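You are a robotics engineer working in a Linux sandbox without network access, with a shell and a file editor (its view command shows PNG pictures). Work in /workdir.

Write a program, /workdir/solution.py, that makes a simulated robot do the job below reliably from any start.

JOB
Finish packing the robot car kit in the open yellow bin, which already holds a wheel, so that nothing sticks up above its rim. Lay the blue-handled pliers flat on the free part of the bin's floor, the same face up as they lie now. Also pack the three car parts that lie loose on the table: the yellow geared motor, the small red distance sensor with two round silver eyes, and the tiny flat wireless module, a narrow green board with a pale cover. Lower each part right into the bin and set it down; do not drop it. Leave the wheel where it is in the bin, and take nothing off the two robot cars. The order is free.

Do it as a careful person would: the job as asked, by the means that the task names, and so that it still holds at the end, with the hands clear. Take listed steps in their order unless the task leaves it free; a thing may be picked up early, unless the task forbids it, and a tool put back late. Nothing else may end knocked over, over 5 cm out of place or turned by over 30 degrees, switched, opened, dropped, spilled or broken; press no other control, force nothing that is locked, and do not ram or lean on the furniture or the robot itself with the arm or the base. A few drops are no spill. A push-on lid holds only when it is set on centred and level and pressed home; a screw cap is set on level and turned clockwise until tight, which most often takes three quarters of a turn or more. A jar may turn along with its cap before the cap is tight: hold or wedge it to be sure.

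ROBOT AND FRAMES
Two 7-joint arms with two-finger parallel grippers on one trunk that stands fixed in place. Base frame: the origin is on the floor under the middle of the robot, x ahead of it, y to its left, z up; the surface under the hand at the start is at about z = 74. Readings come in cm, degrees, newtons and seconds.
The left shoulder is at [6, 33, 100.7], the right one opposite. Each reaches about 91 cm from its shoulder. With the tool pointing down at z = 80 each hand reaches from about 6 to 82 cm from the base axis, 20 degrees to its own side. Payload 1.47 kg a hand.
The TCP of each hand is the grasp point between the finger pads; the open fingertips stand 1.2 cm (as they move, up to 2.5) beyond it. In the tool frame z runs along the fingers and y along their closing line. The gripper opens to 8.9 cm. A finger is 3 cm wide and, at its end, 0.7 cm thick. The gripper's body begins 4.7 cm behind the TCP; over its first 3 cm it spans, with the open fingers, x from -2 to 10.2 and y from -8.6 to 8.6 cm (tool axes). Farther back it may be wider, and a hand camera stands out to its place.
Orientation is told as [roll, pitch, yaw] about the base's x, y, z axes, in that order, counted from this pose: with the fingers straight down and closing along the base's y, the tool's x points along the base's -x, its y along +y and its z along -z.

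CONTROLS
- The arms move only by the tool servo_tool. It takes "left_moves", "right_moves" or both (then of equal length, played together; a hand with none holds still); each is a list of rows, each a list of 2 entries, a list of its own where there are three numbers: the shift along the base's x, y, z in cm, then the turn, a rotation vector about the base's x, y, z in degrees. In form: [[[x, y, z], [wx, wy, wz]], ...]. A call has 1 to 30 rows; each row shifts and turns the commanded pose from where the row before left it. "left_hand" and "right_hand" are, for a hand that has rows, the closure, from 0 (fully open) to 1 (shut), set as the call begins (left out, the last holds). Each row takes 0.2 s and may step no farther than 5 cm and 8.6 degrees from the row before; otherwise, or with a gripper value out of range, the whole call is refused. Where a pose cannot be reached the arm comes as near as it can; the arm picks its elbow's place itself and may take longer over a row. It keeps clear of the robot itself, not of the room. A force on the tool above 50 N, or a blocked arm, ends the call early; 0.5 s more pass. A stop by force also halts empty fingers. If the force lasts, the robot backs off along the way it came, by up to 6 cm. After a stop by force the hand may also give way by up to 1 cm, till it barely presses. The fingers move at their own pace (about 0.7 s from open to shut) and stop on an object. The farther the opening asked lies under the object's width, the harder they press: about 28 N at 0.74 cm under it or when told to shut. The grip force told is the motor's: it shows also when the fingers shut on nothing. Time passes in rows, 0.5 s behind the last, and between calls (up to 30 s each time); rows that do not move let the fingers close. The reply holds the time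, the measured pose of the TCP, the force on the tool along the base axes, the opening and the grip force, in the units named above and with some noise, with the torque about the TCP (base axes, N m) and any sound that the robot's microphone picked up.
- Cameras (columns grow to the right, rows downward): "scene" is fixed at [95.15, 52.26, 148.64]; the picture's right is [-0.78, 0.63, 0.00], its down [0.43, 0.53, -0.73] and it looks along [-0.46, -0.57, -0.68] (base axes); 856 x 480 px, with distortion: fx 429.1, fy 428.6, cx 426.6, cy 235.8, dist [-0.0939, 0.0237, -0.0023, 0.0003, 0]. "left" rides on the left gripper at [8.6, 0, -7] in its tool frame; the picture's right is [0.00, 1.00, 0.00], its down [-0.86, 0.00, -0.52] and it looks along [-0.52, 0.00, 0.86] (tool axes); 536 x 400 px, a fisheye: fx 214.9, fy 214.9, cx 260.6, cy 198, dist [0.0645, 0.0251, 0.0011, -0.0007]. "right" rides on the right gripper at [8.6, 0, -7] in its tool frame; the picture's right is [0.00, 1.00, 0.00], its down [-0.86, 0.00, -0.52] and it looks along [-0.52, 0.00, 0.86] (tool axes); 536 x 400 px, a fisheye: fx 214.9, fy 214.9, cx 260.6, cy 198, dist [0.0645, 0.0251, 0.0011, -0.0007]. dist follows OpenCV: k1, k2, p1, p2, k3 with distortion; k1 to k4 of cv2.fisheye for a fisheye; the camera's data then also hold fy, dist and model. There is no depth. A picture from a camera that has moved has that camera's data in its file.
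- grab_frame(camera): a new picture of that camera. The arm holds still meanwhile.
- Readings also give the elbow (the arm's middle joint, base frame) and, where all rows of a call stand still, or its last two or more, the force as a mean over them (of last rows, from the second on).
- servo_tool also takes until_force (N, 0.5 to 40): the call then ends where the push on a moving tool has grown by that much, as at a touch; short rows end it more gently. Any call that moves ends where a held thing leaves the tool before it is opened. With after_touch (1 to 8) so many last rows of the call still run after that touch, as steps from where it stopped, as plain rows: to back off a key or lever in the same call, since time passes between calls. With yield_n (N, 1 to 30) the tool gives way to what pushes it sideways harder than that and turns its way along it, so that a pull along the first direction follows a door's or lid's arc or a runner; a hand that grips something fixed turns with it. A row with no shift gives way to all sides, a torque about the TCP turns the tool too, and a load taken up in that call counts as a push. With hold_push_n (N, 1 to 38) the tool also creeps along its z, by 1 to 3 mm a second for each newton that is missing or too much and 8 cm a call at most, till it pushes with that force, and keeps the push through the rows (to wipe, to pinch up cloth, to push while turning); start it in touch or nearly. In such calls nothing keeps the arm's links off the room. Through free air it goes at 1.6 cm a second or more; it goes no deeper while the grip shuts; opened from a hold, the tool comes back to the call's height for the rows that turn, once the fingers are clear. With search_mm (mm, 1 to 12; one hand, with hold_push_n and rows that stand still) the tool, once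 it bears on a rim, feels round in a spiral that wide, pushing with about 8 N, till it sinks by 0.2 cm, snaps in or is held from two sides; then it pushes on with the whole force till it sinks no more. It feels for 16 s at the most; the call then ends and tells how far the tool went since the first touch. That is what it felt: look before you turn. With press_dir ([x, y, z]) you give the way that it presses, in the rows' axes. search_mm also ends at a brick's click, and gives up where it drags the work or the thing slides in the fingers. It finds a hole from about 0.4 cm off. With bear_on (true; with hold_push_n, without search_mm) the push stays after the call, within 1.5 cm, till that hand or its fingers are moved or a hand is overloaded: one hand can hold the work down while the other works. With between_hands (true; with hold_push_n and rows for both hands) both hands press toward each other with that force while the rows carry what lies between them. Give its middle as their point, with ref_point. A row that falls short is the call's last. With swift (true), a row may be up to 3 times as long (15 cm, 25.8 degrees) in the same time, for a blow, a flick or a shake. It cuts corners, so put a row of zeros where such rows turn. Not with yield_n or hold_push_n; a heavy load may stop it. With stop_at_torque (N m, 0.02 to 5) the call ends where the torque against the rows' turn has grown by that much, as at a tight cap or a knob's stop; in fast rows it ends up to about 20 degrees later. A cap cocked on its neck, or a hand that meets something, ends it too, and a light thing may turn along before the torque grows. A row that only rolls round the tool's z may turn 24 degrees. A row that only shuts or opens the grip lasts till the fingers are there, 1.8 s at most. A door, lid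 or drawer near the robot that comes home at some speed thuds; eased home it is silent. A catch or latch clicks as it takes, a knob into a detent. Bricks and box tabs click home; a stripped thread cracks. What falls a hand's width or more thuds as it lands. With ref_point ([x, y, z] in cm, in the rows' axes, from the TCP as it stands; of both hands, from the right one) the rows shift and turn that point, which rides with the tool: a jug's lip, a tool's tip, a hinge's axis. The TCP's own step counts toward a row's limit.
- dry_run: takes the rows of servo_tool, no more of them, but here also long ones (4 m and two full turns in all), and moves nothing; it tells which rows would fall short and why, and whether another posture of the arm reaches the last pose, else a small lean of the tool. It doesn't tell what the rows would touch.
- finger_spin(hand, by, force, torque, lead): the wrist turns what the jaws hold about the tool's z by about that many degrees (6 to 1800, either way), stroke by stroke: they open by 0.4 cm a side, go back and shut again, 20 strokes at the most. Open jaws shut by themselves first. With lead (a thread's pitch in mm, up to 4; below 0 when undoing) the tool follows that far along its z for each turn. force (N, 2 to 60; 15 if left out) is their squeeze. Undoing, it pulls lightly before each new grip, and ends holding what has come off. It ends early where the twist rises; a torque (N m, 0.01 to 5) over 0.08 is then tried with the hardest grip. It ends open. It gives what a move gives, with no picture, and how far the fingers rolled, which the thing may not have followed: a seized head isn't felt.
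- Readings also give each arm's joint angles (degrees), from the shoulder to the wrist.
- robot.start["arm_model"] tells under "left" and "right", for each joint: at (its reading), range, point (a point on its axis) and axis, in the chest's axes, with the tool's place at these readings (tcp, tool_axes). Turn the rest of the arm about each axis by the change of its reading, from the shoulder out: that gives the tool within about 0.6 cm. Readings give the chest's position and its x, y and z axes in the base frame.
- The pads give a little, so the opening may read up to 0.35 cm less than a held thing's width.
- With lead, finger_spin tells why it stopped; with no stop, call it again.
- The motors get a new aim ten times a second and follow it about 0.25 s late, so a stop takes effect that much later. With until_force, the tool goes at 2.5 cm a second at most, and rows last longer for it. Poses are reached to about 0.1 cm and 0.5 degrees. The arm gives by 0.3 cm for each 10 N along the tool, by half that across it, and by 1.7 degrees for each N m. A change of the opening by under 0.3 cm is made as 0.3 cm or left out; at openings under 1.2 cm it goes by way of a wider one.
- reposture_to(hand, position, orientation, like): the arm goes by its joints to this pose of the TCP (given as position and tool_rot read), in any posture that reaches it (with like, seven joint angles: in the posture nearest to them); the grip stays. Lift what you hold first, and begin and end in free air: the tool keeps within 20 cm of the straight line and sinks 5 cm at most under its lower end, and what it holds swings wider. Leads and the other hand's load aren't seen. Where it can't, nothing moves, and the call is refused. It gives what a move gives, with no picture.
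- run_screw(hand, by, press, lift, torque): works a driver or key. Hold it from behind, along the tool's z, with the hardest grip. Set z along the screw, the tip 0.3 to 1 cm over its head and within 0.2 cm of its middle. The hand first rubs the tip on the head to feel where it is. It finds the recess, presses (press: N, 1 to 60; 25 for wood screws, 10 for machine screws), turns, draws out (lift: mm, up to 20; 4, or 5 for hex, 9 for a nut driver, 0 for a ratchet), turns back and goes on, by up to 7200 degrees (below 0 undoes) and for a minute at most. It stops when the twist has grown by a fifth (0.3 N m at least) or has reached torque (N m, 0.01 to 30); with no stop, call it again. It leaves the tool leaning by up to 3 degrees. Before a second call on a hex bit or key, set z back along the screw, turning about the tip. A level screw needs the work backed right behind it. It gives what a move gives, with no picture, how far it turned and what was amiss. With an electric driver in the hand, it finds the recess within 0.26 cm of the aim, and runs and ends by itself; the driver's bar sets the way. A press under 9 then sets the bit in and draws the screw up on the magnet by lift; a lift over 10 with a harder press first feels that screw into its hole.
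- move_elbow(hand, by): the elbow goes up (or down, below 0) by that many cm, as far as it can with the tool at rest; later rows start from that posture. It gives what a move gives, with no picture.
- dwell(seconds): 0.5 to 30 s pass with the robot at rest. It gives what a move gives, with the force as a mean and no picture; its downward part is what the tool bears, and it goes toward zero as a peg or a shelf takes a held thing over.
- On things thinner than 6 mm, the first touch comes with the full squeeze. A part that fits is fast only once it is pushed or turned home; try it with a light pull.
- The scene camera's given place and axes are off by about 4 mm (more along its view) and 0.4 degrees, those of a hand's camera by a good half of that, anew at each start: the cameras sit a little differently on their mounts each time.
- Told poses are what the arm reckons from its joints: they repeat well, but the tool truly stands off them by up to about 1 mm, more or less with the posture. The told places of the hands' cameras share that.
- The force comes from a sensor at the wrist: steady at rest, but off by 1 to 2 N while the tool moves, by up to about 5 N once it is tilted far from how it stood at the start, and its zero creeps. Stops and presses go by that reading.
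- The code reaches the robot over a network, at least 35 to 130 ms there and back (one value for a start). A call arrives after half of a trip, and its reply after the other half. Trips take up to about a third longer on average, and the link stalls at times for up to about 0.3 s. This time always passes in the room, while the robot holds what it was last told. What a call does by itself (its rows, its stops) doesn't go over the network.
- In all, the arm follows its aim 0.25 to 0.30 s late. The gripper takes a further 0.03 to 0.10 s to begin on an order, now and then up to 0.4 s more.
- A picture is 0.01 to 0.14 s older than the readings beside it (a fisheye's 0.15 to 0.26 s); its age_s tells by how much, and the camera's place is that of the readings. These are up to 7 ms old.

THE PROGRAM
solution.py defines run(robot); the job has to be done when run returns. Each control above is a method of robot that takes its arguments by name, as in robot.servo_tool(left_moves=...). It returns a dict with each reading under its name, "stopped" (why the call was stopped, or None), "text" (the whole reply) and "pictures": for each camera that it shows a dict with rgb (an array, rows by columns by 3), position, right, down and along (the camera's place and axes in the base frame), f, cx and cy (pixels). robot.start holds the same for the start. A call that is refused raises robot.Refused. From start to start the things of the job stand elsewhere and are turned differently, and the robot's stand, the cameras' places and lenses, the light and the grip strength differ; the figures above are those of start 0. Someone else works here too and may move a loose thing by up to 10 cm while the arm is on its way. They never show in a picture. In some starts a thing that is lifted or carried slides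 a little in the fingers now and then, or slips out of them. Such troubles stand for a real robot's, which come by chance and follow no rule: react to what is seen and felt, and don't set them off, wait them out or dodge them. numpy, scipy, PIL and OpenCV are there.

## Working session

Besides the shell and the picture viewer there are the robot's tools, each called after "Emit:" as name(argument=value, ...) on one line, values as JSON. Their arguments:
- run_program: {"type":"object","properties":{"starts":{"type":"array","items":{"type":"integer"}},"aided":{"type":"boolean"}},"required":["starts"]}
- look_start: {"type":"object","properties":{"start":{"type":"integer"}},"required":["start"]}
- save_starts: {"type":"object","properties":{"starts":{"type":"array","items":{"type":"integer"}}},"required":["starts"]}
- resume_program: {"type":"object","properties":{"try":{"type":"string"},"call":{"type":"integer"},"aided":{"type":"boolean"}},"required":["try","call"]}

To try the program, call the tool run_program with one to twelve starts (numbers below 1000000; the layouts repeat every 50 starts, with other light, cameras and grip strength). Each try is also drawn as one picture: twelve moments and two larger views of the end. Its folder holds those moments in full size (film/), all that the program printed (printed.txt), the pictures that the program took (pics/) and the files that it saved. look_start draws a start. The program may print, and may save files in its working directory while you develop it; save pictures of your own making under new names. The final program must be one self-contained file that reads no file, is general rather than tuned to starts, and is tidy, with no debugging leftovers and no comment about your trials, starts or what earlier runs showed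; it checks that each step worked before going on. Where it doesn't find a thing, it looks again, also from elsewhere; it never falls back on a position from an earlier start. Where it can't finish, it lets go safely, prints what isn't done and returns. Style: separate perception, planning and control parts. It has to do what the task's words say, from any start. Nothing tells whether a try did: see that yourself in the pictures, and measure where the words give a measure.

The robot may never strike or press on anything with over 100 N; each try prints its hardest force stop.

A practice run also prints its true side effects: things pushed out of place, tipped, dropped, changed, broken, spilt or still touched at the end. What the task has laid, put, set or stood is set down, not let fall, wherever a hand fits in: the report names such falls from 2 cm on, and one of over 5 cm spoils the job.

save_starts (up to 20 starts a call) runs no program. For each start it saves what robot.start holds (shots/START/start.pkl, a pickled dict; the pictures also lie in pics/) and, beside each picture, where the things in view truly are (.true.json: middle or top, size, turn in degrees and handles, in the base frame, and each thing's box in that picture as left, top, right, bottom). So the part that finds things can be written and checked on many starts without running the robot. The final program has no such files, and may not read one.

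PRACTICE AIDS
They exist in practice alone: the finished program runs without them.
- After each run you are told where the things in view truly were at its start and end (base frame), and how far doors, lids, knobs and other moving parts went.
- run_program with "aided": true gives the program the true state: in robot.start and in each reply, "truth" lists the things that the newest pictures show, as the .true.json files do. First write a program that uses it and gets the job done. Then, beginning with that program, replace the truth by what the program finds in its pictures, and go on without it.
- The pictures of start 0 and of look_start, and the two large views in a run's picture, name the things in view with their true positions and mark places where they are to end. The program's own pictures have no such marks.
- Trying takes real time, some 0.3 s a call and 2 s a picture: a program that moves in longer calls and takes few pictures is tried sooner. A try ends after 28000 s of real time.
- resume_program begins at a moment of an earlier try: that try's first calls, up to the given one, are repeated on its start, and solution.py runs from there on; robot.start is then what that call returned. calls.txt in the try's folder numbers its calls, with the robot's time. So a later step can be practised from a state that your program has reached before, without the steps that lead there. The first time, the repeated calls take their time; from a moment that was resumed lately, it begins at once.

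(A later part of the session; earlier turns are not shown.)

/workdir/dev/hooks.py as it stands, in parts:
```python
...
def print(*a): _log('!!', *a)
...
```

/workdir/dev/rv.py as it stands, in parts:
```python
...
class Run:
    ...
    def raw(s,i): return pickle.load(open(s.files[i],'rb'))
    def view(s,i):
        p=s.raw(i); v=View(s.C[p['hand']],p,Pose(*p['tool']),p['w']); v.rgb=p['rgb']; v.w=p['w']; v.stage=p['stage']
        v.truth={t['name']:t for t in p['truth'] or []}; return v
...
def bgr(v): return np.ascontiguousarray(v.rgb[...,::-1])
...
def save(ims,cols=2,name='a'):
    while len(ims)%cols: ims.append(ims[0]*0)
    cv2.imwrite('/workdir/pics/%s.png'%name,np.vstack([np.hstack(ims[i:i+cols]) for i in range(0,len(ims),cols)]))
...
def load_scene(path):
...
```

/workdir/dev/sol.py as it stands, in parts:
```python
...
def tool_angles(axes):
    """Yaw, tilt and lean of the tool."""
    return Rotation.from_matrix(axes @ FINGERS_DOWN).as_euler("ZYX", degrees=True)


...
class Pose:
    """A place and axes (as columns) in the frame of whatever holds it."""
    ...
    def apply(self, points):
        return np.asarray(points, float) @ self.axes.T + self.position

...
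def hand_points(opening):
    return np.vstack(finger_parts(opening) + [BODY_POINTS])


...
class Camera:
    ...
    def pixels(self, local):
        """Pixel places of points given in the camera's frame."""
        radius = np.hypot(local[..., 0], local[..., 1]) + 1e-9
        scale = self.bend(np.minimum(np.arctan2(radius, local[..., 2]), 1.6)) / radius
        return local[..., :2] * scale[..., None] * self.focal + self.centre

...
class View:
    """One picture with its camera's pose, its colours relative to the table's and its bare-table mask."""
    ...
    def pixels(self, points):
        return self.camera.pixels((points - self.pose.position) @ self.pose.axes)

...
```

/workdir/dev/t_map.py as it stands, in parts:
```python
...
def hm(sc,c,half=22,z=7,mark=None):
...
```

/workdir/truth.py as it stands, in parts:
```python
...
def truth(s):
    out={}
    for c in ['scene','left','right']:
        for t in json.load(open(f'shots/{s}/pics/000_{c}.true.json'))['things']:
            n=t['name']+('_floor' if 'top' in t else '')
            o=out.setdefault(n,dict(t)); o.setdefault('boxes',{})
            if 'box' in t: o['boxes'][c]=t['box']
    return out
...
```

Emit:
run_program(starts=[51,65,52,68,50,54,55,56,58,59,61,63], aided=true)

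```text
start 51: the program ran to its end; ended at 429 s after 212 calls; force stops 0; side effects: stand on the floor; car a was pushed out of place; stand was pushed out of place; jumper was pushed out of place; jumper was pushed out of place; jumper was pushed out of place; picture: runs/021_start51/film.png
truly, at the start (base frame, cm): pliers middle [55.8, 16.2, 74.8], turned 180.0 degrees; parts bin top [31.0, 15.0, 74.4], turned 0.0 degrees; wireless module middle [79.6, 14.2, 74.3], turned 12.0 degrees; parts bin middle [31.0, 15.0, 80.2], turned 0.0 degrees; geared motor middle [37.5, -11.6, 75.1], turned 157.0 degrees; distance sensor middle [61.4, 0.4, 74.9], turned 161.0 degrees; spare wheel middle [34.4, 20.5, 75.6], turned -90.0 degrees; marker pen middle [48.0, 31.0, 74.9], turned -70.0 degrees; empty tape core middle [48.5, -10.5, 74.9], turned -90.0 degrees; tester plunger middle [52.5, -17.3, 75.9], slid to -0.0 (shut 0.0, open 0.8); battery tester middle [52.5, -21.5, 75.3], turned -90.0 degrees; cross screwdriver middle [47.5, 48.0, 75.5], turned -78.0 degrees; insulating tape middle [54.0, -4.0, 74.9], turned -90.0 degrees
truly, at the end (base frame, cm): pliers middle [27.4, 13.5, 75.2], turned -85.0 degrees; parts bin top [31.0, 15.0, 74.4], turned 0.0 degrees; wireless module middle [34.0, 6.9, 74.7], turned -22.0 degrees; parts bin middle [31.0, 15.0, 80.2], turned 0.0 degrees; geared motor middle [34.2, 14.2, 75.5], turned 89.0 degrees; distance sensor middle [33.6, 10.0, 75.3], turned 166.0 degrees; sponge middle [38.5, -59.0, 75.6]; cross screwdriver middle [47.5, 48.0, 75.5], turned -78.0 degrees; alkaline battery middle [50.5, -45.4, 75.1], turned 0.0 degrees; rechargeable battery middle [50.5, -40.0, 75.1], turned 0.0 degrees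; alkaline battery middle [51.1, -42.7, 75.1], turned 0.0 degrees; blue battery tray middle [50.5, -40.0, 75.1], turned -90.0 degrees; rechargeable battery middle [51.1, -37.3, 75.1], turned 0.0 degrees; spare wheel middle [34.4, 20.5, 75.6], turned -90.0 degrees; rechargeable battery middle [50.5, -34.6, 75.1], turned 0.0 degrees; marker pen middle [48.0, 31.0, 74.9], turned -70.0 degrees
truly, parts that move: tester plunger slides from 0 (shut) to 8 (open) mm: -0 at the start, -0 to -0 on the way, -0 at the end; test wheel turns from 0 (shut) to 360 (open) degrees: -0 at the start, -0 to -0 on the way, -0 at the end; voltage dial turns from 0 (shut) to 270 (open) degrees: 0 at the start, 0 to 0 on the way, 0 at the end; supply switch turns from -12 (shut) to 12 (open) degrees: -12 at the start, -12 to -12 on the way, -12 at the end; station switch turns from -12 (shut) to 12 (open) degrees: -12 at the start, -12 to -12 on the way, -12 at the end; temperature dial turns from 0 (shut) to 270 (open) degrees: 0 at the start, 0 to 0 on the way, 0 at the end; kitchen scale tare button slides from 0 (shut) to 2 (open) mm: -0 at the start, -0 to -0 on the way, -0 at the end; run button slides from 0 (shut) to 2 (open) mm: -0 at the start, -0 to -0 on the way, -0 at the end

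start 65: the program ran to its end; ended at 305 s after 142 calls; force stops 0; side effects: none; picture: runs/021_start65/film.png
truly, at the start (base frame, cm): pliers middle [52.2, 9.1, 74.8], turned -49.0 degrees; parts bin top [31.0, 15.0, 74.4], turned 0.0 degrees; wireless module middle [81.4, 11.9, 74.3], turned 153.0 degrees; parts bin middle [31.0, 15.0, 80.2], turned 0.0 degrees; geared motor middle [29.4, -20.4, 75.1], turned -42.0 degrees; distance sensor middle [62.3, -4.3, 74.9], turned 109.0 degrees; spare wheel middle [34.4, 20.5, 75.6], turned -90.0 degrees; empty tape core middle [48.5, -10.5, 74.9], turned -90.0 degrees; tester plunger middle [52.5, -17.3, 75.9], slid to -0.0 (shut 0.0, open 0.8); battery tester middle [52.5, -21.5, 75.3], turned -90.0 degrees
truly, at the end (base frame, cm): pliers middle [27.4, 13.5, 75.2], turned -85.0 degrees; parts bin top [31.0, 15.0, 74.4], turned 0.0 degrees; wireless module middle [81.4, 11.9, 74.3], turned 153.0 degrees; parts bin middle [31.0, 15.0, 80.2], turned 0.0 degrees; geared motor middle [33.9, 14.6, 75.5], turned -90.0 degrees; distance sensor middle [34.4, 10.8, 75.3], turned -5.0 degrees; sponge middle [38.5, -59.0, 75.6]; cross screwdriver middle [47.5, 48.0, 75.5], turned -78.0 degrees; alkaline battery middle [50.5, -45.4, 75.1], turned 0.0 degrees; rechargeable battery middle [50.5, -40.0, 75.1], turned 0.0 degrees; alkaline battery middle [51.1, -42.7, 75.1], turned 0.0 degrees; blue battery tray middle [50.5, -40.0, 75.1], turned -90.0 degrees; rechargeable battery middle [51.1, -37.3, 75.1], turned 0.0 degrees; spare wheel middle [34.4, 20.6, 75.6], turned -90.0 degrees; rechargeable battery middle [50.5, -34.6, 75.1], turned 0.0 degrees; marker pen middle [48.0, 31.0, 74.9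], turned -70.0 degrees
truly, parts that move: tester plunger slides from 0 (shut) to 8 (open) mm: -0 at the start, -0 to -0 on the way, -0 at the end; test wheel turns from 0 (shut) to 360 (open) degrees: -0 at the start, -0 to -0 on the way, -0 at the end; voltage dial turns from 0 (shut) to 270 (open) degrees: 0 at the start, 0 to 0 on the way, 0 at the end; supply switch turns from -12 (shut) to 12 (open) degrees: -12 at the start, -12 to -12 on the way, -12 at the end; station switch turns from -12 (shut) to 12 (open) degrees: -12 at the start, -12 to -12 on the way, -12 at the end; temperature dial turns from 0 (shut) to 270 (open) degrees: 0 at the start, 0 to 0 on the way, 0 at the end; run button slides from 0 (shut) to 2 (open) mm: -0 at the start, -0 to -0 on the way, -0 at the end; drive wheel turns from 0 (shut) to 360 (open) degrees: -0 at the start, -0 to -0 on the way, -0 at the end

start 52: the program ran to its end; ended at 362 s after 174 calls; force stops 0; side effects: none; picture: runs/021_start52/film.png
truly, at the start (base frame, cm): pliers middle [80.9, 5.7, 74.8], turned -23.0 degrees; parts bin top [51.0, 10.0, 74.4], turned 0.0 degrees; wireless module middle [91.6, 22.0, 74.3], turned -131.0 degrees; parts bin middle [51.0, 10.0, 80.2], turned 0.0 degrees; geared motor middle [54.1, -30.4, 75.1], turned -66.0 degrees; distance sensor middle [82.8, -12.6, 74.9], turned 52.0 degrees; spare wheel middle [54.4, 15.5, 75.6], turned -90.0 degrees; marker pen middle [68.0, 26.0, 74.9], turned -70.0 degrees
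truly, at the end (base frame, cm): pliers middle [48.5, 8.3, 75.2], turned 87.0 degrees; parts bin top [51.0, 10.0, 74.4], turned 0.0 degrees; wireless module middle [53.7, 1.7, 74.7], turned 145.0 degrees; parts bin middle [51.0, 10.0, 80.2], turned 0.0 degrees; geared motor middle [54.1, 9.2, 75.5], turned 90.0 degrees; distance sensor middle [54.7, 5.6, 75.3], turned -6.0 degrees
truly, parts that move: kitchen scale tare button slides from 0 (shut) to 2 (open) mm: -0 at the start, -0 to -0 on the way, -0 at the end; tester plunger slides from 0 (shut) to 8 (open) mm: -0 at the start, -0 to -0 on the way, -0 at the end; test wheel turns from 0 (shut) to 360 (open) degrees: -0 at the start, -0 to -0 on the way, -0 at the end; voltage dial turns from 0 (shut) to 270 (open) degrees: 0 at the start, 0 to 0 on the way, 0 at the end; upload button slides from 0 (shut) to 1 (open) mm: -0 at the start, -0 to -0 on the way, -0 at the end; caster wheel turns from 0 (shut) to 360 (open) degrees: 2.8 at the start, 2.8 to 2.8 on the way, 2.8 at the end; drive wheel turns from 0 (shut) to 360 (open) degrees: -0 at the start, -0 to -0 on the way, -0 at the end

start 68: the program ran to its end; ended at 355 s after 173 calls; force stops 0; side effects: none; picture: runs/021_start68/film.png
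truly, at the start (base frame, cm): pliers middle [67.3, 13.3, 74.8], turned 79.0 degrees; parts bin top [46.0, 15.0, 74.4], turned 0.0 degrees; wireless module middle [86.2, 6.6, 74.3], turned -101.0 degrees; parts bin middle [46.0, 15.0, 80.2], turned 0.0 degrees; geared motor middle [43.8, -4.7, 75.1], turned -121.0 degrees; distance sensor middle [78.1, 11.3, 74.9], turned 18.0 degrees; spare wheel middle [49.4, 20.5, 75.6], turned -90.0 degrees; empty tape core middle [63.5, -10.5, 74.9], turned -90.0 degrees; marker pen middle [63.0, 31.0, 74.9], turned -70.0 degrees
truly, at the end (base frame, cm): pliers middle [42.0, 13.2, 75.2], turned -85.0 degrees; parts bin top [46.0, 15.0, 74.4], turned 0.0 degrees; wireless module middle [48.0, 8.5, 74.7], turned -112.0 degrees; parts bin middle [46.0, 15.0, 80.2], turned 0.0 degrees; geared motor middle [49.1, 14.5, 75.5], turned 91.0 degrees; distance sensor middle [50.4, 10.6, 75.5], turned -1.0 degrees
truly, parts that move: tester plunger slides from 0 (shut) to 8 (open) mm: -0 at the start, -0 to -0 on the way, -0 at the end; test wheel turns from 0 (shut) to 360 (open) degrees: -0 at the start, -0 to -0 on the way, -0 at the end; voltage dial turns from 0 (shut) to 270 (open) degrees: 0 at the start, 0 to 0 on the way, 0 at the end; supply switch turns from -12 (shut) to 12 (open) degrees: -12 at the start, -12 to -12 on the way, -12 at the end; drive wheel turns from 0 (shut) to 360 (open) degrees: -0 at the start, -0 to -0 on the way, -0 at the end

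start 50: the program ran to its end; ended at 368 s after 177 calls; force stops 0; side effects: none; picture: runs/021_start50/film.png
truly, at the start (base frame, cm): pliers middle [70.7, 2.8, 74.8], turned 136.0 degrees; parts bin top [46.0, 10.0, 74.4], turned 0.0 degrees; wireless module middle [76.0, 24.9, 74.3], turned 48.0 degrees; parts bin middle [46.0, 10.0, 80.2], turned 0.0 degrees; geared motor middle [44.5, -20.7, 75.1], turned -172.0 degrees; distance sensor middle [79.8, -9.9, 74.9], turned 125.0 degrees; spare wheel middle [49.4, 15.5, 75.6], turned -90.0 degrees
truly, at the end (base frame, cm): pliers middle [44.3, 8.4, 75.2], turned 81.0 degrees; parts bin top [46.0, 10.0, 74.4], turned 0.0 degrees; wireless module middle [49.5, 2.2, 74.7], turned -166.0 degrees; parts bin middle [46.0, 10.0, 80.2], turned 0.0 degrees; geared motor middle [49.2, 9.0, 75.5], turned -129.0 degrees; distance sensor middle [48.3, 4.4, 75.3], turned -174.0 degrees; kitchen scale tare button middle [42.4, 68.5, 75.9], slid to -0.0 (shut 0.0, open 0.2)
truly, parts that move: kitchen scale tare button slides from 0 (shut) to 2 (open) mm: -0 at the start, -0 to -0 on the way, -0 at the end; tester plunger slides from 0 (shut) to 8 (open) mm: -0 at the start, -0 to -0 on the way, -0 at the end; test wheel turns from 0 (shut) to 360 (open) degrees: -0 at the start, -0 to -0 on the way, -0 at the end; voltage dial turns from 0 (shut) to 270 (open) degrees: 0 at the start, 0 to 0 on the way, 0 at the end; supply switch turns from -12 (shut) to 12 (open) degrees: -12 at the start, -12 to -12 on the way, -12 at the end; drive wheel turns from 0 (shut) to 360 (open) degrees: -0 at the start, -0 to -0 on the way, -0 at the end

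start 54: the program ran to its end; ended at 327 s after 153 calls; force stops 0; side effects: none; picture: runs/021_start54/film.png
truly, at the start (base frame, cm): pliers middle [54.6, -6.4, 74.8], turned 82.0 degrees; parts bin top [41.0, 5.0, 74.4], turned 0.0 degrees; wireless module middle [74.0, 15.6, 74.3], turned 146.0 degrees; parts bin middle [41.0, 5.0, 80.2], turned 0.0 degrees; geared motor middle [35.6, -16.3, 75.1], turned -104.0 degrees; distance sensor middle [74.9, -9.8, 74.9], turned -147.0 degrees; spare wheel middle [44.4, 10.5, 75.6], turned -90.0 degrees; empty tape core middle [58.5, -20.5, 74.9], turned -90.0 degrees; marker pen middle [58.0, 21.0, 74.9], turned -70.0 degrees; insulating tape middle [64.0, -14.0, 74.9], turned -90.0 degrees; tester plunger middle [62.5, -27.3, 75.9], slid to -0.0 (shut 0.0, open 0.8)
truly, at the end (base frame, cm): pliers middle [39.0, 3.1, 75.2], turned 85.0 degrees; parts bin top [41.0, 5.0, 74.4], turned 0.0 degrees; wireless module middle [44.6, -2.8, 74.7], turned 15.0 degrees; parts bin middle [41.0, 5.0, 80.2], turned 0.0 degrees; geared motor middle [44.1, 4.1, 75.5], turned 90.0 degrees; distance sensor middle [43.9, 0.3, 75.3], turned 177.0 degrees
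truly, parts that move: tester plunger slides from 0 (shut) to 8 (open) mm: -0 at the start, -0 to -0 on the way, -0 at the end; kitchen scale tare button slides from 0 (shut) to 2 (open) mm: -0 at the start, -0 to -0 on the way, -0 at the end; test wheel turns from 0 (shut) to 360 (open) degrees: -0 at the start, -0 to -0 on the way, -0 at the end; drive wheel turns from 0 (shut) to 360 (open) degrees: -0 at the start, -0 to -0 on the way, -0 at the end; upload button slides from 0 (shut) to 1 (open) mm: -0 at the start, -0 to -0 on the way, -0 at the end; caster wheel turns from 0 (shut) to 360 (open) degrees: 2.8 at the start, 2.8 to 2.8 on the way, 2.8 at the end

start 55: the program ran to its end; ended at 480 s after 230 calls; force stops 0; side effects: none; picture: runs/021_start55/film.png
truly, at the start (base frame, cm): pliers middle [63.9, 10.1, 74.8], turned -14.0 degrees; parts bin top [46.0, 10.0, 74.4], turned 0.0 degrees; wireless module middle [81.8, 17.3, 74.3], turned 130.0 degrees; parts bin middle [46.0, 10.0, 80.2], turned 0.0 degrees; geared motor middle [47.2, -36.6, 75.1], turned -145.0 degrees; distance sensor middle [79.6, 1.6, 74.9], turned -83.0 degrees; spare wheel middle [49.4, 15.5, 75.6], turned -90.0 degrees; marker pen middle [63.0, 26.0, 74.9], turned -70.0 degrees
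truly, at the end (base frame, cm): pliers middle [42.5, 8.4, 75.2], turned -83.0 degrees; parts bin top [46.0, 10.0, 74.4], turned 0.0 degrees; wireless module middle [48.1, 3.7, 74.7], turned 57.0 degrees; parts bin middle [46.0, 10.0, 80.2], turned 0.0 degrees; geared motor middle [49.4, 9.0, 75.5], turned 138.0 degrees; distance sensor middle [50.0, 1.5, 75.3], turned 170.0 degrees; kitchen scale tare button middle [42.4, 68.5, 75.9], slid to -0.0 (shut 0.0, open 0.2)
truly, parts that move: kitchen scale tare button slides from 0 (shut) to 2 (open) mm: -0 at the start, -0 to -0 on the way, -0 at the end; tester plunger slides from 0 (shut) to 8 (open) mm: -0 at the start, -0 to -0 on the way, -0 at the end; test wheel turns from 0 (shut) to 360 (open) degrees: -0 at the start, -0 to -0 on the way, -0 at the end; voltage dial turns from 0 (shut) to 270 (open) degrees: 0 at the start, 0 to 0 on the way, 0 at the end; supply switch turns from -12 (shut) to 12 (open) degrees: -12 at the start, -12 to -12 on the way, -12 at the end; upload button slides from 0 (shut) to 1 (open) mm: -0 at the start, -0 to -0 on the way, -0 at the end; caster wheel turns from 0 (shut) to 360 (open) degrees: 2.8 at the start, -1 to 2.8 on the way, -0.1 at the end; drive wheel turns from 0 (shut) to 360 (open) degrees: -0 at the start, -0 to -0 on the way, -0 at the end

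start 56: the program ran to its end; ended at 357 s after 174 calls; force stops 0; side effects: none; picture: runs/021_start56/film.png
truly, at the start (base frame, cm): pliers middle [61.9, 12.7, 74.8], turned 163.0 degrees; parts bin top [41.0, 15.0, 74.4], turned 0.0 degrees; wireless module middle [83.6, 5.0, 74.3], turned 94.0 degrees; parts bin middle [41.0, 15.0, 80.2], turned 0.0 degrees; geared motor middle [43.3, -24.2, 75.1], turned 122.0 degrees; distance sensor middle [75.0, 14.9, 74.9], turned -47.0 degrees; spare wheel middle [44.4, 20.5, 75.6], turned -90.0 degrees; empty tape core middle [58.5, -10.5, 74.9], turned -90.0 degrees; marker pen middle [58.0, 31.0, 74.9], turned -70.0 degrees; tester plunger middle [62.5, -17.3, 75.9], slid to -0.0 (shut 0.0, open 0.8); battery tester middle [62.5, -21.5, 75.3], turned -90.0 degrees; insulating tape middle [64.0, -4.0, 74.9], turned -90.0 degrees
truly, at the end (base frame, cm): pliers middle [38.9, 13.5, 75.2], turned 85.0 degrees; parts bin top [41.0, 15.0, 74.4], turned 0.0 degrees; wireless module middle [43.4, 8.2, 74.7], turned 71.0 degrees; parts bin middle [41.0, 15.0, 80.2], turned 0.0 degrees; geared motor middle [44.2, 14.2, 75.5], turned 90.0 degrees; distance sensor middle [45.9, 8.3, 75.3], turned 72.0 degrees; sponge middle [48.5, -59.0, 75.6]
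truly, parts that move: tester plunger slides from 0 (shut) to 8 (open) mm: -0 at the start, -0 to -0 on the way, -0 at the end; test wheel turns from 0 (shut) to 360 (open) degrees: -0 at the start, -0 to -0 on the way, -0 at the end; voltage dial turns from 0 (shut) to 270 (open) degrees: 0 at the start, 0 to 0 on the way, 0 at the end; supply switch turns from -12 (shut) to 12 (open) degrees: -12 at the start, -12 to -12 on the way, -12 at the end; drive wheel turns from 0 (shut) to 360 (open) degrees: -0 at the start, -0 to -0 on the way, -0 at the end

start 58: the program ran to its end; ended at 362 s after 170 calls; force stops 0; side effects: none; picture: runs/021_start58/film.png
truly, at the start (base frame, cm): pliers middle [53.6, 3.9, 74.8], turned 77.0 degrees; parts bin top [41.0, 10.0, 74.4], turned 0.0 degrees; wireless module middle [70.5, 23.1, 74.3], turned 168.0 degrees; parts bin middle [41.0, 10.0, 80.2], turned 0.0 degrees; geared motor middle [61.8, -1.8, 75.1], turned 124.0 degrees; distance sensor middle [72.5, 3.9, 74.9], turned 110.0 degrees; spare wheel middle [44.4, 15.5, 75.6], turned -90.0 degrees; marker pen middle [58.0, 26.0, 74.9], turned -70.0 degrees; empty tape core middle [58.5, -15.5, 74.9], turned -90.0 degrees; cross screwdriver middle [57.5, 43.0, 75.5], turned -78.0 degrees
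truly, at the end (base frame, cm): pliers middle [37.9, 8.9, 75.2], turned 96.0 degrees; parts bin top [41.0, 10.0, 74.4], turned 0.0 degrees; wireless module middle [44.4, 1.9, 74.7], turned -160.0 degrees; parts bin middle [41.0, 10.0, 80.2], turned 0.0 degrees; geared motor middle [44.1, 9.4, 75.5], turned 90.0 degrees; distance sensor middle [44.6, 5.4, 75.3], turned 176.0 degrees; kitchen scale tare button middle [37.4, 68.5, 75.9], slid to -0.0 (shut 0.0, open 0.2); sponge middle [48.5, -64.0, 75.6]
truly, parts that move: kitchen scale tare button slides from 0 (shut) to 2 (open) mm: -0 at the start, -0 to -0 on the way, -0 at the end; tester plunger slides from 0 (shut) to 8 (open) mm: -0 at the start, -0 to -0 on the way, -0 at the end; test wheel turns from 0 (shut) to 360 (open) degrees: -0 at the start, -0 to -0 on the way, -0 at the end; voltage dial turns from 0 (shut) to 270 (open) degrees: 0 at the start, 0 to 0 on the way, 0 at the end; supply switch turns from -12 (shut) to 12 (open) degrees: -12 at the start, -12 to -12 on the way, -12 at the end; drive wheel turns from 0 (shut) to 360 (open) degrees: -0 at the start, -0 to -0 on the way, -0 at the end; upload button slides from 0 (shut) to 1 (open) mm: -0 at the start, -0 to -0 on the way, -0 at the end

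start 59: the program ran to its end; ended at 326 s after 154 calls; force stops 0; side effects: none; picture: runs/021_start59/film.png
truly, at the start (base frame, cm): pliers middle [70.7, 4.1, 74.8], turned 36.0 degrees; parts bin top [46.0, 10.0, 74.4], turned 0.0 degrees; wireless module middle [75.8, 33.9, 74.3], turned -152.0 degrees; parts bin middle [46.0, 10.0, 80.2], turned 0.0 degrees; geared motor middle [47.5, -33.5, 75.1], turned 21.0 degrees; distance sensor middle [79.9, -15.3, 74.9], turned 96.0 degrees; spare wheel middle [49.4, 15.5, 75.6], turned -90.0 degrees
truly, at the end (base frame, cm): pliers middle [42.4, 8.5, 75.2], turned -85.0 degrees; parts bin top [46.0, 10.0, 74.4], turned 0.0 degrees; wireless module middle [49.4, 2.2, 74.7], turned 13.0 degrees; parts bin middle [46.0, 10.0, 80.2], turned 0.0 degrees; geared motor middle [49.3, 9.5, 75.5], turned 90.0 degrees; distance sensor middle [48.7, 5.2, 75.3], turned 178.0 degrees; kitchen scale tare button middle [42.4, 68.5, 75.9], slid to -0.0 (shut 0.0, open 0.2)
truly, parts that move: kitchen scale tare button slides from 0 (shut) to 2 (open) mm: -0 at the start, -0 to -0 on the way, -0 at the end; tester plunger slides from 0 (shut) to 8 (open) mm: -0 at the start, -0 to -0 on the way, -0 at the end; test wheel turns from 0 (shut) to 360 (open) degrees: -0 at the start, -0 to -0 on the way, -0 at the end; voltage dial turns from 0 (shut) to 270 (open) degrees: 0 at the start, 0 to 0 on the way, 0 at the end; supply switch turns from -12 (shut) to 12 (open) degrees: -12 at the start, -12 to -12 on the way, -12 at the end; upload button slides from 0 (shut) to 1 (open) mm: -0 at the start, -0 to -0 on the way, -0 at the end; drive wheel turns from 0 (shut) to 360 (open) degrees: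 -0 at the start, -0 to -0 on the way, -0 at the end; run button slides from 0 (shut) to 2 (open) mm: -0 at the start, -0 to -0 on the way, -0 at the end

start 61: the program ran to its end; ended at 360 s after 170 calls; force stops 0; side effects: none; picture: runs/021_start61/film.png
truly, at the start (base frame, cm): pliers middle [57.6, 4.5, 74.8], turned -90.0 degrees; parts bin top [46.0, 15.0, 74.4], turned 0.0 degrees; wireless module middle [75.4, 42.1, 74.3], turned 22.0 degrees; parts bin middle [46.0, 15.0, 80.2], turned 0.0 degrees; geared motor middle [43.4, -8.5, 75.1], turned -55.0 degrees; distance sensor middle [77.1, 6.2, 74.9], turned -91.0 degrees; empty tape core middle [63.5, -10.5, 74.9], turned -90.0 degrees; spare wheel middle [49.4, 20.5, 75.6], turned -90.0 degrees; tester plunger middle [67.5, -17.3, 75.9], slid to -0.0 (shut 0.0, open 0.8); insulating tape middle [69.0, -4.0, 74.9], turned -90.0 degrees; battery tester middle [67.5, -21.5, 75.3], turned -90.0 degrees; marker pen middle [63.0, 31.0, 74.9], turned -70.0 degrees
truly, at the end (base frame, cm): pliers middle [42.4, 13.6, 75.2], turned -85.0 degrees; parts bin top [46.0, 15.0, 74.4], turned 0.0 degrees; wireless module middle [49.4, 7.2, 74.7], turned 15.0 degrees; parts bin middle [46.0, 15.0, 80.2], turned 0.0 degrees; geared motor middle [49.1, 14.6, 75.5], turned -90.0 degrees; distance sensor middle [49.1, 10.5, 75.3], turned -3.0 degrees
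truly, parts that move: tester plunger slides from 0 (shut) to 8 (open) mm: -0 at the start, -0 to -0 on the way, -0 at the end; test wheel turns from 0 (shut) to 360 (open) degrees: -0 at the start, -0 to -0 on the way, -0 at the end; voltage dial turns from 0 (shut) to 270 (open) degrees: 0 at the start, 0 to 0 on the way, 0 at the end; supply switch turns from -12 (shut) to 12 (open) degrees: -12 at the start, -12 to -12 on the way, -12 at the end; drive wheel turns from 0 (shut) to 360 (open) degrees: -0 at the start, -0 to -0 on the way, -0 at the end; upload button slides from 0 (shut) to 1 (open) mm: -0 at the start, -0 to -0 on the way, -0 at the end

start 63: the program ran to its end; ended at 314 s after 152 calls; force stops 0; side effects: none; picture: runs/021_start63/film.png
truly, at the start (base frame, cm): pliers middle [59.5, 9.4, 74.8], turned -91.0 degrees; parts bin top [46.0, 10.0, 74.4], turned 0.0 degrees; wireless module middle [83.0, 15.4, 74.3], turned 6.0 degrees; parts bin middle [46.0, 10.0, 80.2], turned 0.0 degrees; geared motor middle [69.5, 1.2, 75.1], turned -174.0 degrees; distance sensor middle [76.1, 20.9, 74.9], turned 134.0 degrees; spare wheel middle [49.4, 15.5, 75.6], turned -90.0 degrees
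truly, at the end (base frame, cm): pliers middle [42.4, 8.3, 75.2], turned -85.0 degrees; parts bin top [46.0, 10.0, 74.4], turned 0.0 degrees; wireless module middle [48.6, 1.9, 74.7], turned 67.0 degrees; parts bin middle [46.0, 10.0, 80.2], turned 0.0 degrees; geared motor middle [49.1, 9.6, 75.5], turned -92.0 degrees; distance sensor middle [47.8, 6.0, 75.3], turned -2.0 degrees; kitchen scale tare button middle [42.4, 68.5, 75.9], slid to -0.0 (shut 0.0, open 0.2)
truly, parts that move: kitchen scale tare button slides from 0 (shut) to 2 (open) mm: -0 at the start, -0 to -0 on the way, -0 at the end; tester plunger slides from 0 (shut) to 8 (open) mm: -0 at the start, -0 to -0 on the way, -0 at the end; test wheel turns from 0 (shut) to 360 (open) degrees: -0 at the start, -0 to -0 on the way, -0 at the end; voltage dial turns from 0 (shut) to 270 (open) degrees: 0 at the start, 0 to 0 on the way, 0 at the end; supply switch turns from -12 (shut) to 12 (open) degrees: -12 at the start, -12 to -12 on the way, -12 at the end; upload button slides from 0 (shut) to 1 (open) mm: -0 at the start, -0 to -0 on the way, -0 at the end; caster wheel turns from 0 (shut) to 360 (open) degrees: 2.8 at the start, 2.8 to 2.8 on the way, 2.8 at the end; drive wheel turns from 0 (shut) to 360 (open) degrees: -0 at the start, -0 to -0 on the way, -0 at the end
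```

```bash
cd /workdir && dev/lg.sh 021
```

```text
== 021_start50 [365|176]
  plie l w1.44 s0 t10 l0 st0.08 c#12:0.85 low-0.07 ok:None
  gear r w1.83 s0 t20 l0 st0.32 c#16:0.83 <the fingers closed to 0.0 cm in pinch @78> search 0.77 [ 50.9  -22.05]
  gear r w1.83 s0 t20 l0 st0.32 c#19:0.82 low0.17 ok:None
  wire l w1.6 s0 t0 l0 st0.00 c#23:0.87 low-0.14 ok:None
  dist r w1.6 s0 t0 l-20 st0.86 c#27:0.87 low-0.10 ok:None
== 021_start51 [426|211]
  plie l w1.44 s0 t10 l0 st0.08 c#12:0.92 low-0.06 ok:None
  gear r w1.83 s0 t0 l0 st0.00 c#16:0.76 low-0.08 ok:None
  wire l w1.6 s30 t61 l0 st24.19 FETCH LEE c#26:0.60 <the fingers closed to 2.5 cm in pinch @126> search 0.77 [79.95 14.09]
  wire l w1.6 s0 t30 l0 st1.76 c#35:0.88 low-0.09 ok:None
  dist l w1.6 s0 t10 l0 st0.25 c#39:0.82 low-0.15 ok:None
== 021_start52 [359|173]
  plie l w1.44 s0 t20 l0 st0.32 c#12:0.92 low-0.09 ok:None
  gear r w1.83 s0 t0 l0 st0.00 c#16:0.77 low-0.03 ok:None
  wire l w1.6 s-30 t48 l0 st4.27 c#26:0.84 low0.05 ok:None
  dist r w1.6 s0 t20 l10 st0.98 c#30:0.85 low-0.41 ok:None
== 021_start54 [325|152]
  plie r w1.44 s0 t-10 l0 st0.25 c#12:0.79 low-0.12 ok:None
  gear r w1.83 s0 t0 l0 st0.01 c#16:0.80 low-0.03 ok:None
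  wire l w1.6 s0 t0 l0 st0.00 c#20:0.59 low-0.18 ok:None
  dist r w1.6 s0 t10 l0 st0.38 c#24:0.88 low-0.14 ok:None
== 021_start55 [477|229]
  plie l w1.44 s0 t0 l0 st0.05 c#12:0.88 low-0.19 ok:None
  gear r w1.83 s0 t20 l0 st0.32 c#16:0.83 low-0.03 ok:None
  wire l w1.6 s0 t30 l0 st1.54 c#26:0.89 <the fingers closed to 0.0 cm in pinch @125> search 0.73 [88.71 12.75]
  wire l w3.8 s0 t48 l0 st3.69 LEE c#41:0.80 low-0.08 ok:None
  dist r w1.6 s0 t20 l20 st0.99 L1.1 c#45:0.79 HELD(#46 w 1.41 err [ 0.49 -0.08  0.17] 0 tilt 17/19) low-0.63 ok:None
== 021_start56 [355|173]
  plie l w1.44 s0 t-10 l0 st0.08 c#12:0.75 HELD(#13 w 1.44 err [ 0.   -0.48  0.15] 0 tilt 10/10) low-0.07 ok:None
  gear r w1.83 s0 t0 l0 st0.00 c#16:0.79 low0.00 ok:None
  wire l w3.8 s0 t48 l0 st3.06 c#26:0.75 low-0.26 ok:None
  dist l w4.5 s0 t-10 l0 st0.58 c#30:0.78 low-0.07 ok:None
== 021_start58 [359|169]
  plie l w1.44 s0 t30 l10 st1.62 c#18:0.81 low-0.40 ok:None
  gear l w1.83 s0 t0 l0 st0.48 c#22:0.79 low-0.02 ok:None
  wire l w1.6 s0 t10 l0 st0.08 c#26:0.87 low-0.15 ok:None
  dist l w1.6 s0 t10 l0 st0.08 c#30:0.86 low-0.19 ok:None
== 021_start59 [323|153]
  plie r w1.44 s0 t10 l0 st0.08 c#12:0.90 low-0.09 ok:None
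  gear r w1.83 s0 t0 l0 st0.00 c#16:0.75 low-0.00 ok:None
  wire l w1.6 s0 t0 l0 st1.18 c#20:0.63 low-0.20 ok:None
  dist r w1.6 s0 t0 l-20 st0.94 c#24:0.85 low-0.07 ok:None
== 021_start61 [358|169]
  plie r w1.44 s0 t10 l0 st1.86 c#18:0.90 low-0.09 ok:None
  gear r w1.83 s0 t0 l0 st0.00 c#22:0.82 low0.14 ok:None
  wire l w1.6 s0 t0 l0 st0.35 c#26:0.82 low-0.17 ok:None
  dist l w1.6 s0 t10 l-10 st0.41 c#30:0.84 low0.06 ok:None
== 021_start63 [312|151]
  plie l w1.44 s0 t10 l0 st0.18 c#12:0.90 low-0.06 ok:None
  gear l w1.83 s0 t0 l0 st0.00 c#16:0.78 low0.16 ok:None
  wire l w1.6 s0 t-30 l0 st0.72 c#20:0.69 low-0.42 ok:None
  dist l w1.6 s0 t0 l0 st0.00 c#24:0.76 HELD(#25 w 1.52 err [ 0.52 -0.06 -0.38] -0 tilt 6/1) low-0.23 ok:None
== 021_start65 [302|141]
  plie l w1.44 s0 t10 l0 st0.08 c#12:0.93 low-0.06 ok:None
  gear l w1.83 s0 t0 l0 st0.36 c#16:0.81 low0.18 ok:None <there is no room for the hand at it in plan @113>
  dist l w1.6 s0 t0 l0 st0.40 c#26:0.73 low-0.26 ok:None
== 021_start68 [352|172]
  plie l w1.44 s0 t10 l0 st0.08 c#12:0.92 low-0.13 ok:None
  gear l w1.83 s0 t10 l0 st0.18 c#16:0.80 low0.01 ok:None
  wire l w3.8 s0 t40 l0 st2.45 c#26:0.83 low-0.12 ok:None
  dist l w1.6 s0 t20 l0 st0.32 c#30:0.81 low-0.19 ok:None
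```

```bash
cd /workdir/dev && grep -A8 "plan wirele" ../runs/021_start51/log.txt | cut -c1-170 | head -8; sed -n 116,131p ../runs/021_start51/calls.txt | tr '\n' ';'; python3 - <<'EOF'
from rv import *
from t_map import hm
R=Run('021_start51'); ims=[]
for i in (23,26,27,28):
    v=R.view(i); ims.append(cv2.resize(bgr(v)[0:340,98:438],(300,300),interpolation=cv2.INTER_AREA))
    print(i,{k:t.get('centre') for k,t in v.truth.items() if 'driver' in k or 'module' in k})
sc,K,T,J,L=load_scene('021_start51/scene126.gz')
print(T['left'].position,tool_angles(T['left'].axes))
ims+=hm(sc,np.array([79.6,14.2]),half=15,mark=T['left'].apply(hand_points(3.5)))
sc,K,T,J,L=load_scene('021_start65/scene113.gz')
ims+=hm(sc,np.array([81.4,11.9]),half=15)
save(ims,4)
EOF
```

```text
[224|116] plan wirele left site [-1.15  0.    1.6 ] flip 1 skew 30 tilt 61 lean 0 play 0.5 strain 24.19 cost 27.41 lvl 0.4 -> FETCH LEEWAY
[241|121] close_in #26 0.60 err [ 0.31  0.11 -0.05] -1 tilt 0/0
[253|126]   setback the fingers closed to 2.5 cm in pinch
[257|129] !! wireless module: the fingers closed to 2.5 cm
[268|137] search 0.77 [79.95 14.09]
[301|155] plan wirele left site [-1.15  0.    1.6 ] flip 1 skew 0 tilt 30 lean 0 play 1.0 strain 1.76 cost 2.79 lvl 0.4 -> [ 2.5  -6.75] [150.  30.  15.]
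[314|160] close_in #35 0.88 err [ 0.21 -0.07 -0.05] -1 tilt 0/0
[328|166] pinch w 1.61 held [-0.44  0.01  3.03]
116 223.8 s grab_frame;117 234.9 s servo_tool;118 237.8 s reposture_to;119 240.0 s servo_tool;120 241.1 s dwell;121 241.2 s grab_frame;122 243.3 s servo_tool;123 247.1 s servo_tool;124 250.6 s servo_tool;125 251.4 s servo_tool;126 252.8 s servo_tool;127 254.3 s servo_tool;128 256.1 s servo_tool;129 257.3 s servo_tool;130 259.5 s servo_tool;131 261.0 s servo_tool;23 {'wireless module': [79.6, 14.2, 74.3], 'propped car motor driver': [80.7, 18.5, 81.9]}
26 {'wireless module': [79.6, 14.2, 74.3], 'propped car motor driver': [80.7, 18.5, 81.9]}
27 {'wireless module': [79.6, 14.2, 74.3], 'parked car motor driver': [80.4, -3.5, 81.5]}
28 {'wireless module': [79.6, 14.2, 74.3], 'propped car motor driver': [87.4, 21.2, 81.5]}
[77.62 13.65 76.65] [-153.3   61.1    0.3]
```

View /workdir/pics/a.png

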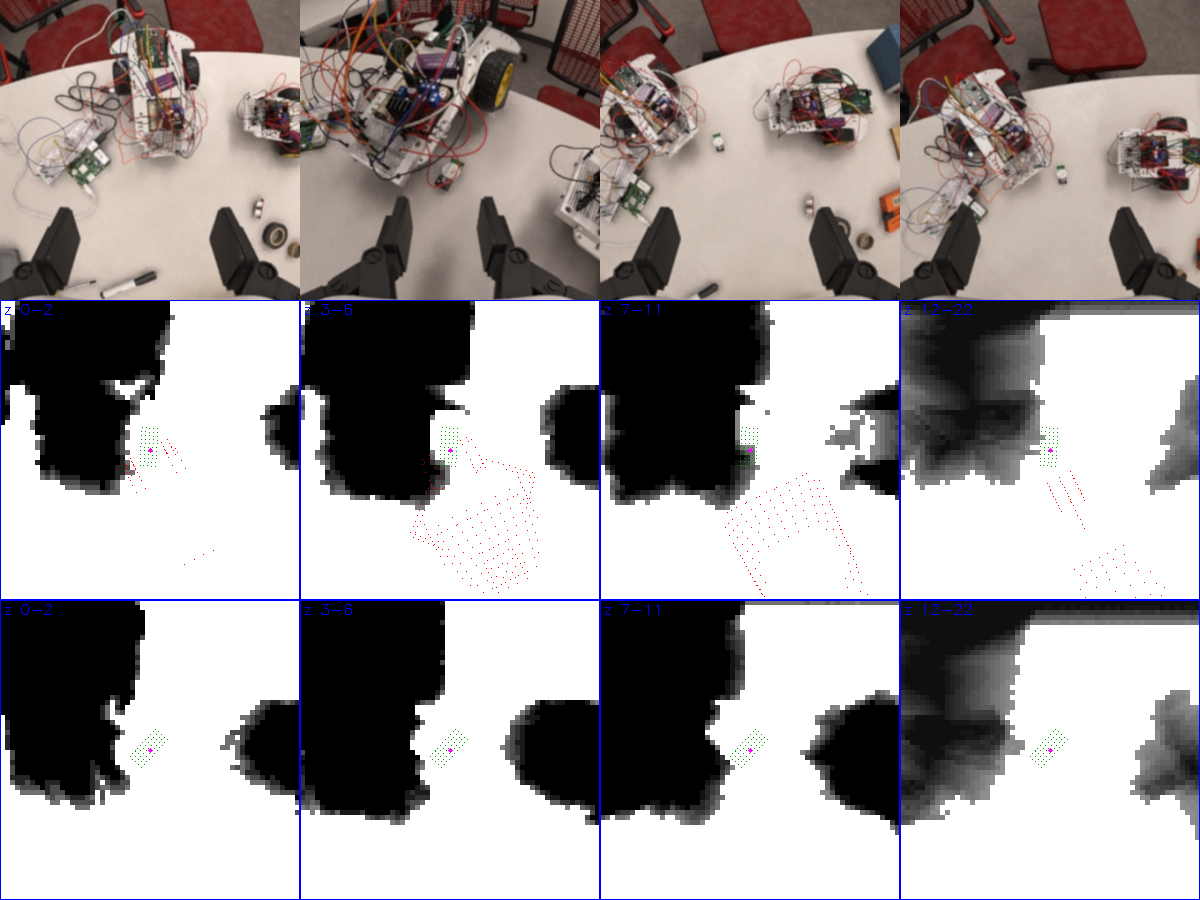

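```bash
cd /workdir; cd dev; cat > t_firm.py <<'EOF'
from rv import *
def firm(R,i,k=7):
    p=R.raw(i); return View(R.C[p['hand']],dict(p,rgb=cv2.medianBlur(p['rgb'],k)),Pose(*p['tool']),p['w'])
if __name__=='__main__':
  ims=[]
  for n,I,c in(('021_start51',(20,22,26),[79.6,16,76]),('021_start65',(20,22,24),[81,15,76]),('020_start7',(18,22,23),[77,18,76])):
    R=Run(n)
    for i in I:
        v=R.view(i); f=firm(R,i); q=v.pixels(np.array(c)).astype(int)
        im=bgr(v).astype(np.float32)
        im[f.bare&~v.bare]=im[f.bare&~v.bare]*[.6,1.3,.6]; im[v.bare]=im[v.bare]*[1.3,.8,.6]
        im=cv2.copyMakeBorder(np.clip(im,0,255).astype(np.uint8),70,70,70,70,0)[q[1]:q[1]+140,q[0]:q[0]+140]
        ims.append(cv2.resize(im,(370,370),interpolation=cv2.INTER_NEAREST))
  save(ims,3)
EOF
python3 t_firm.py
```

```text
(no output)
```

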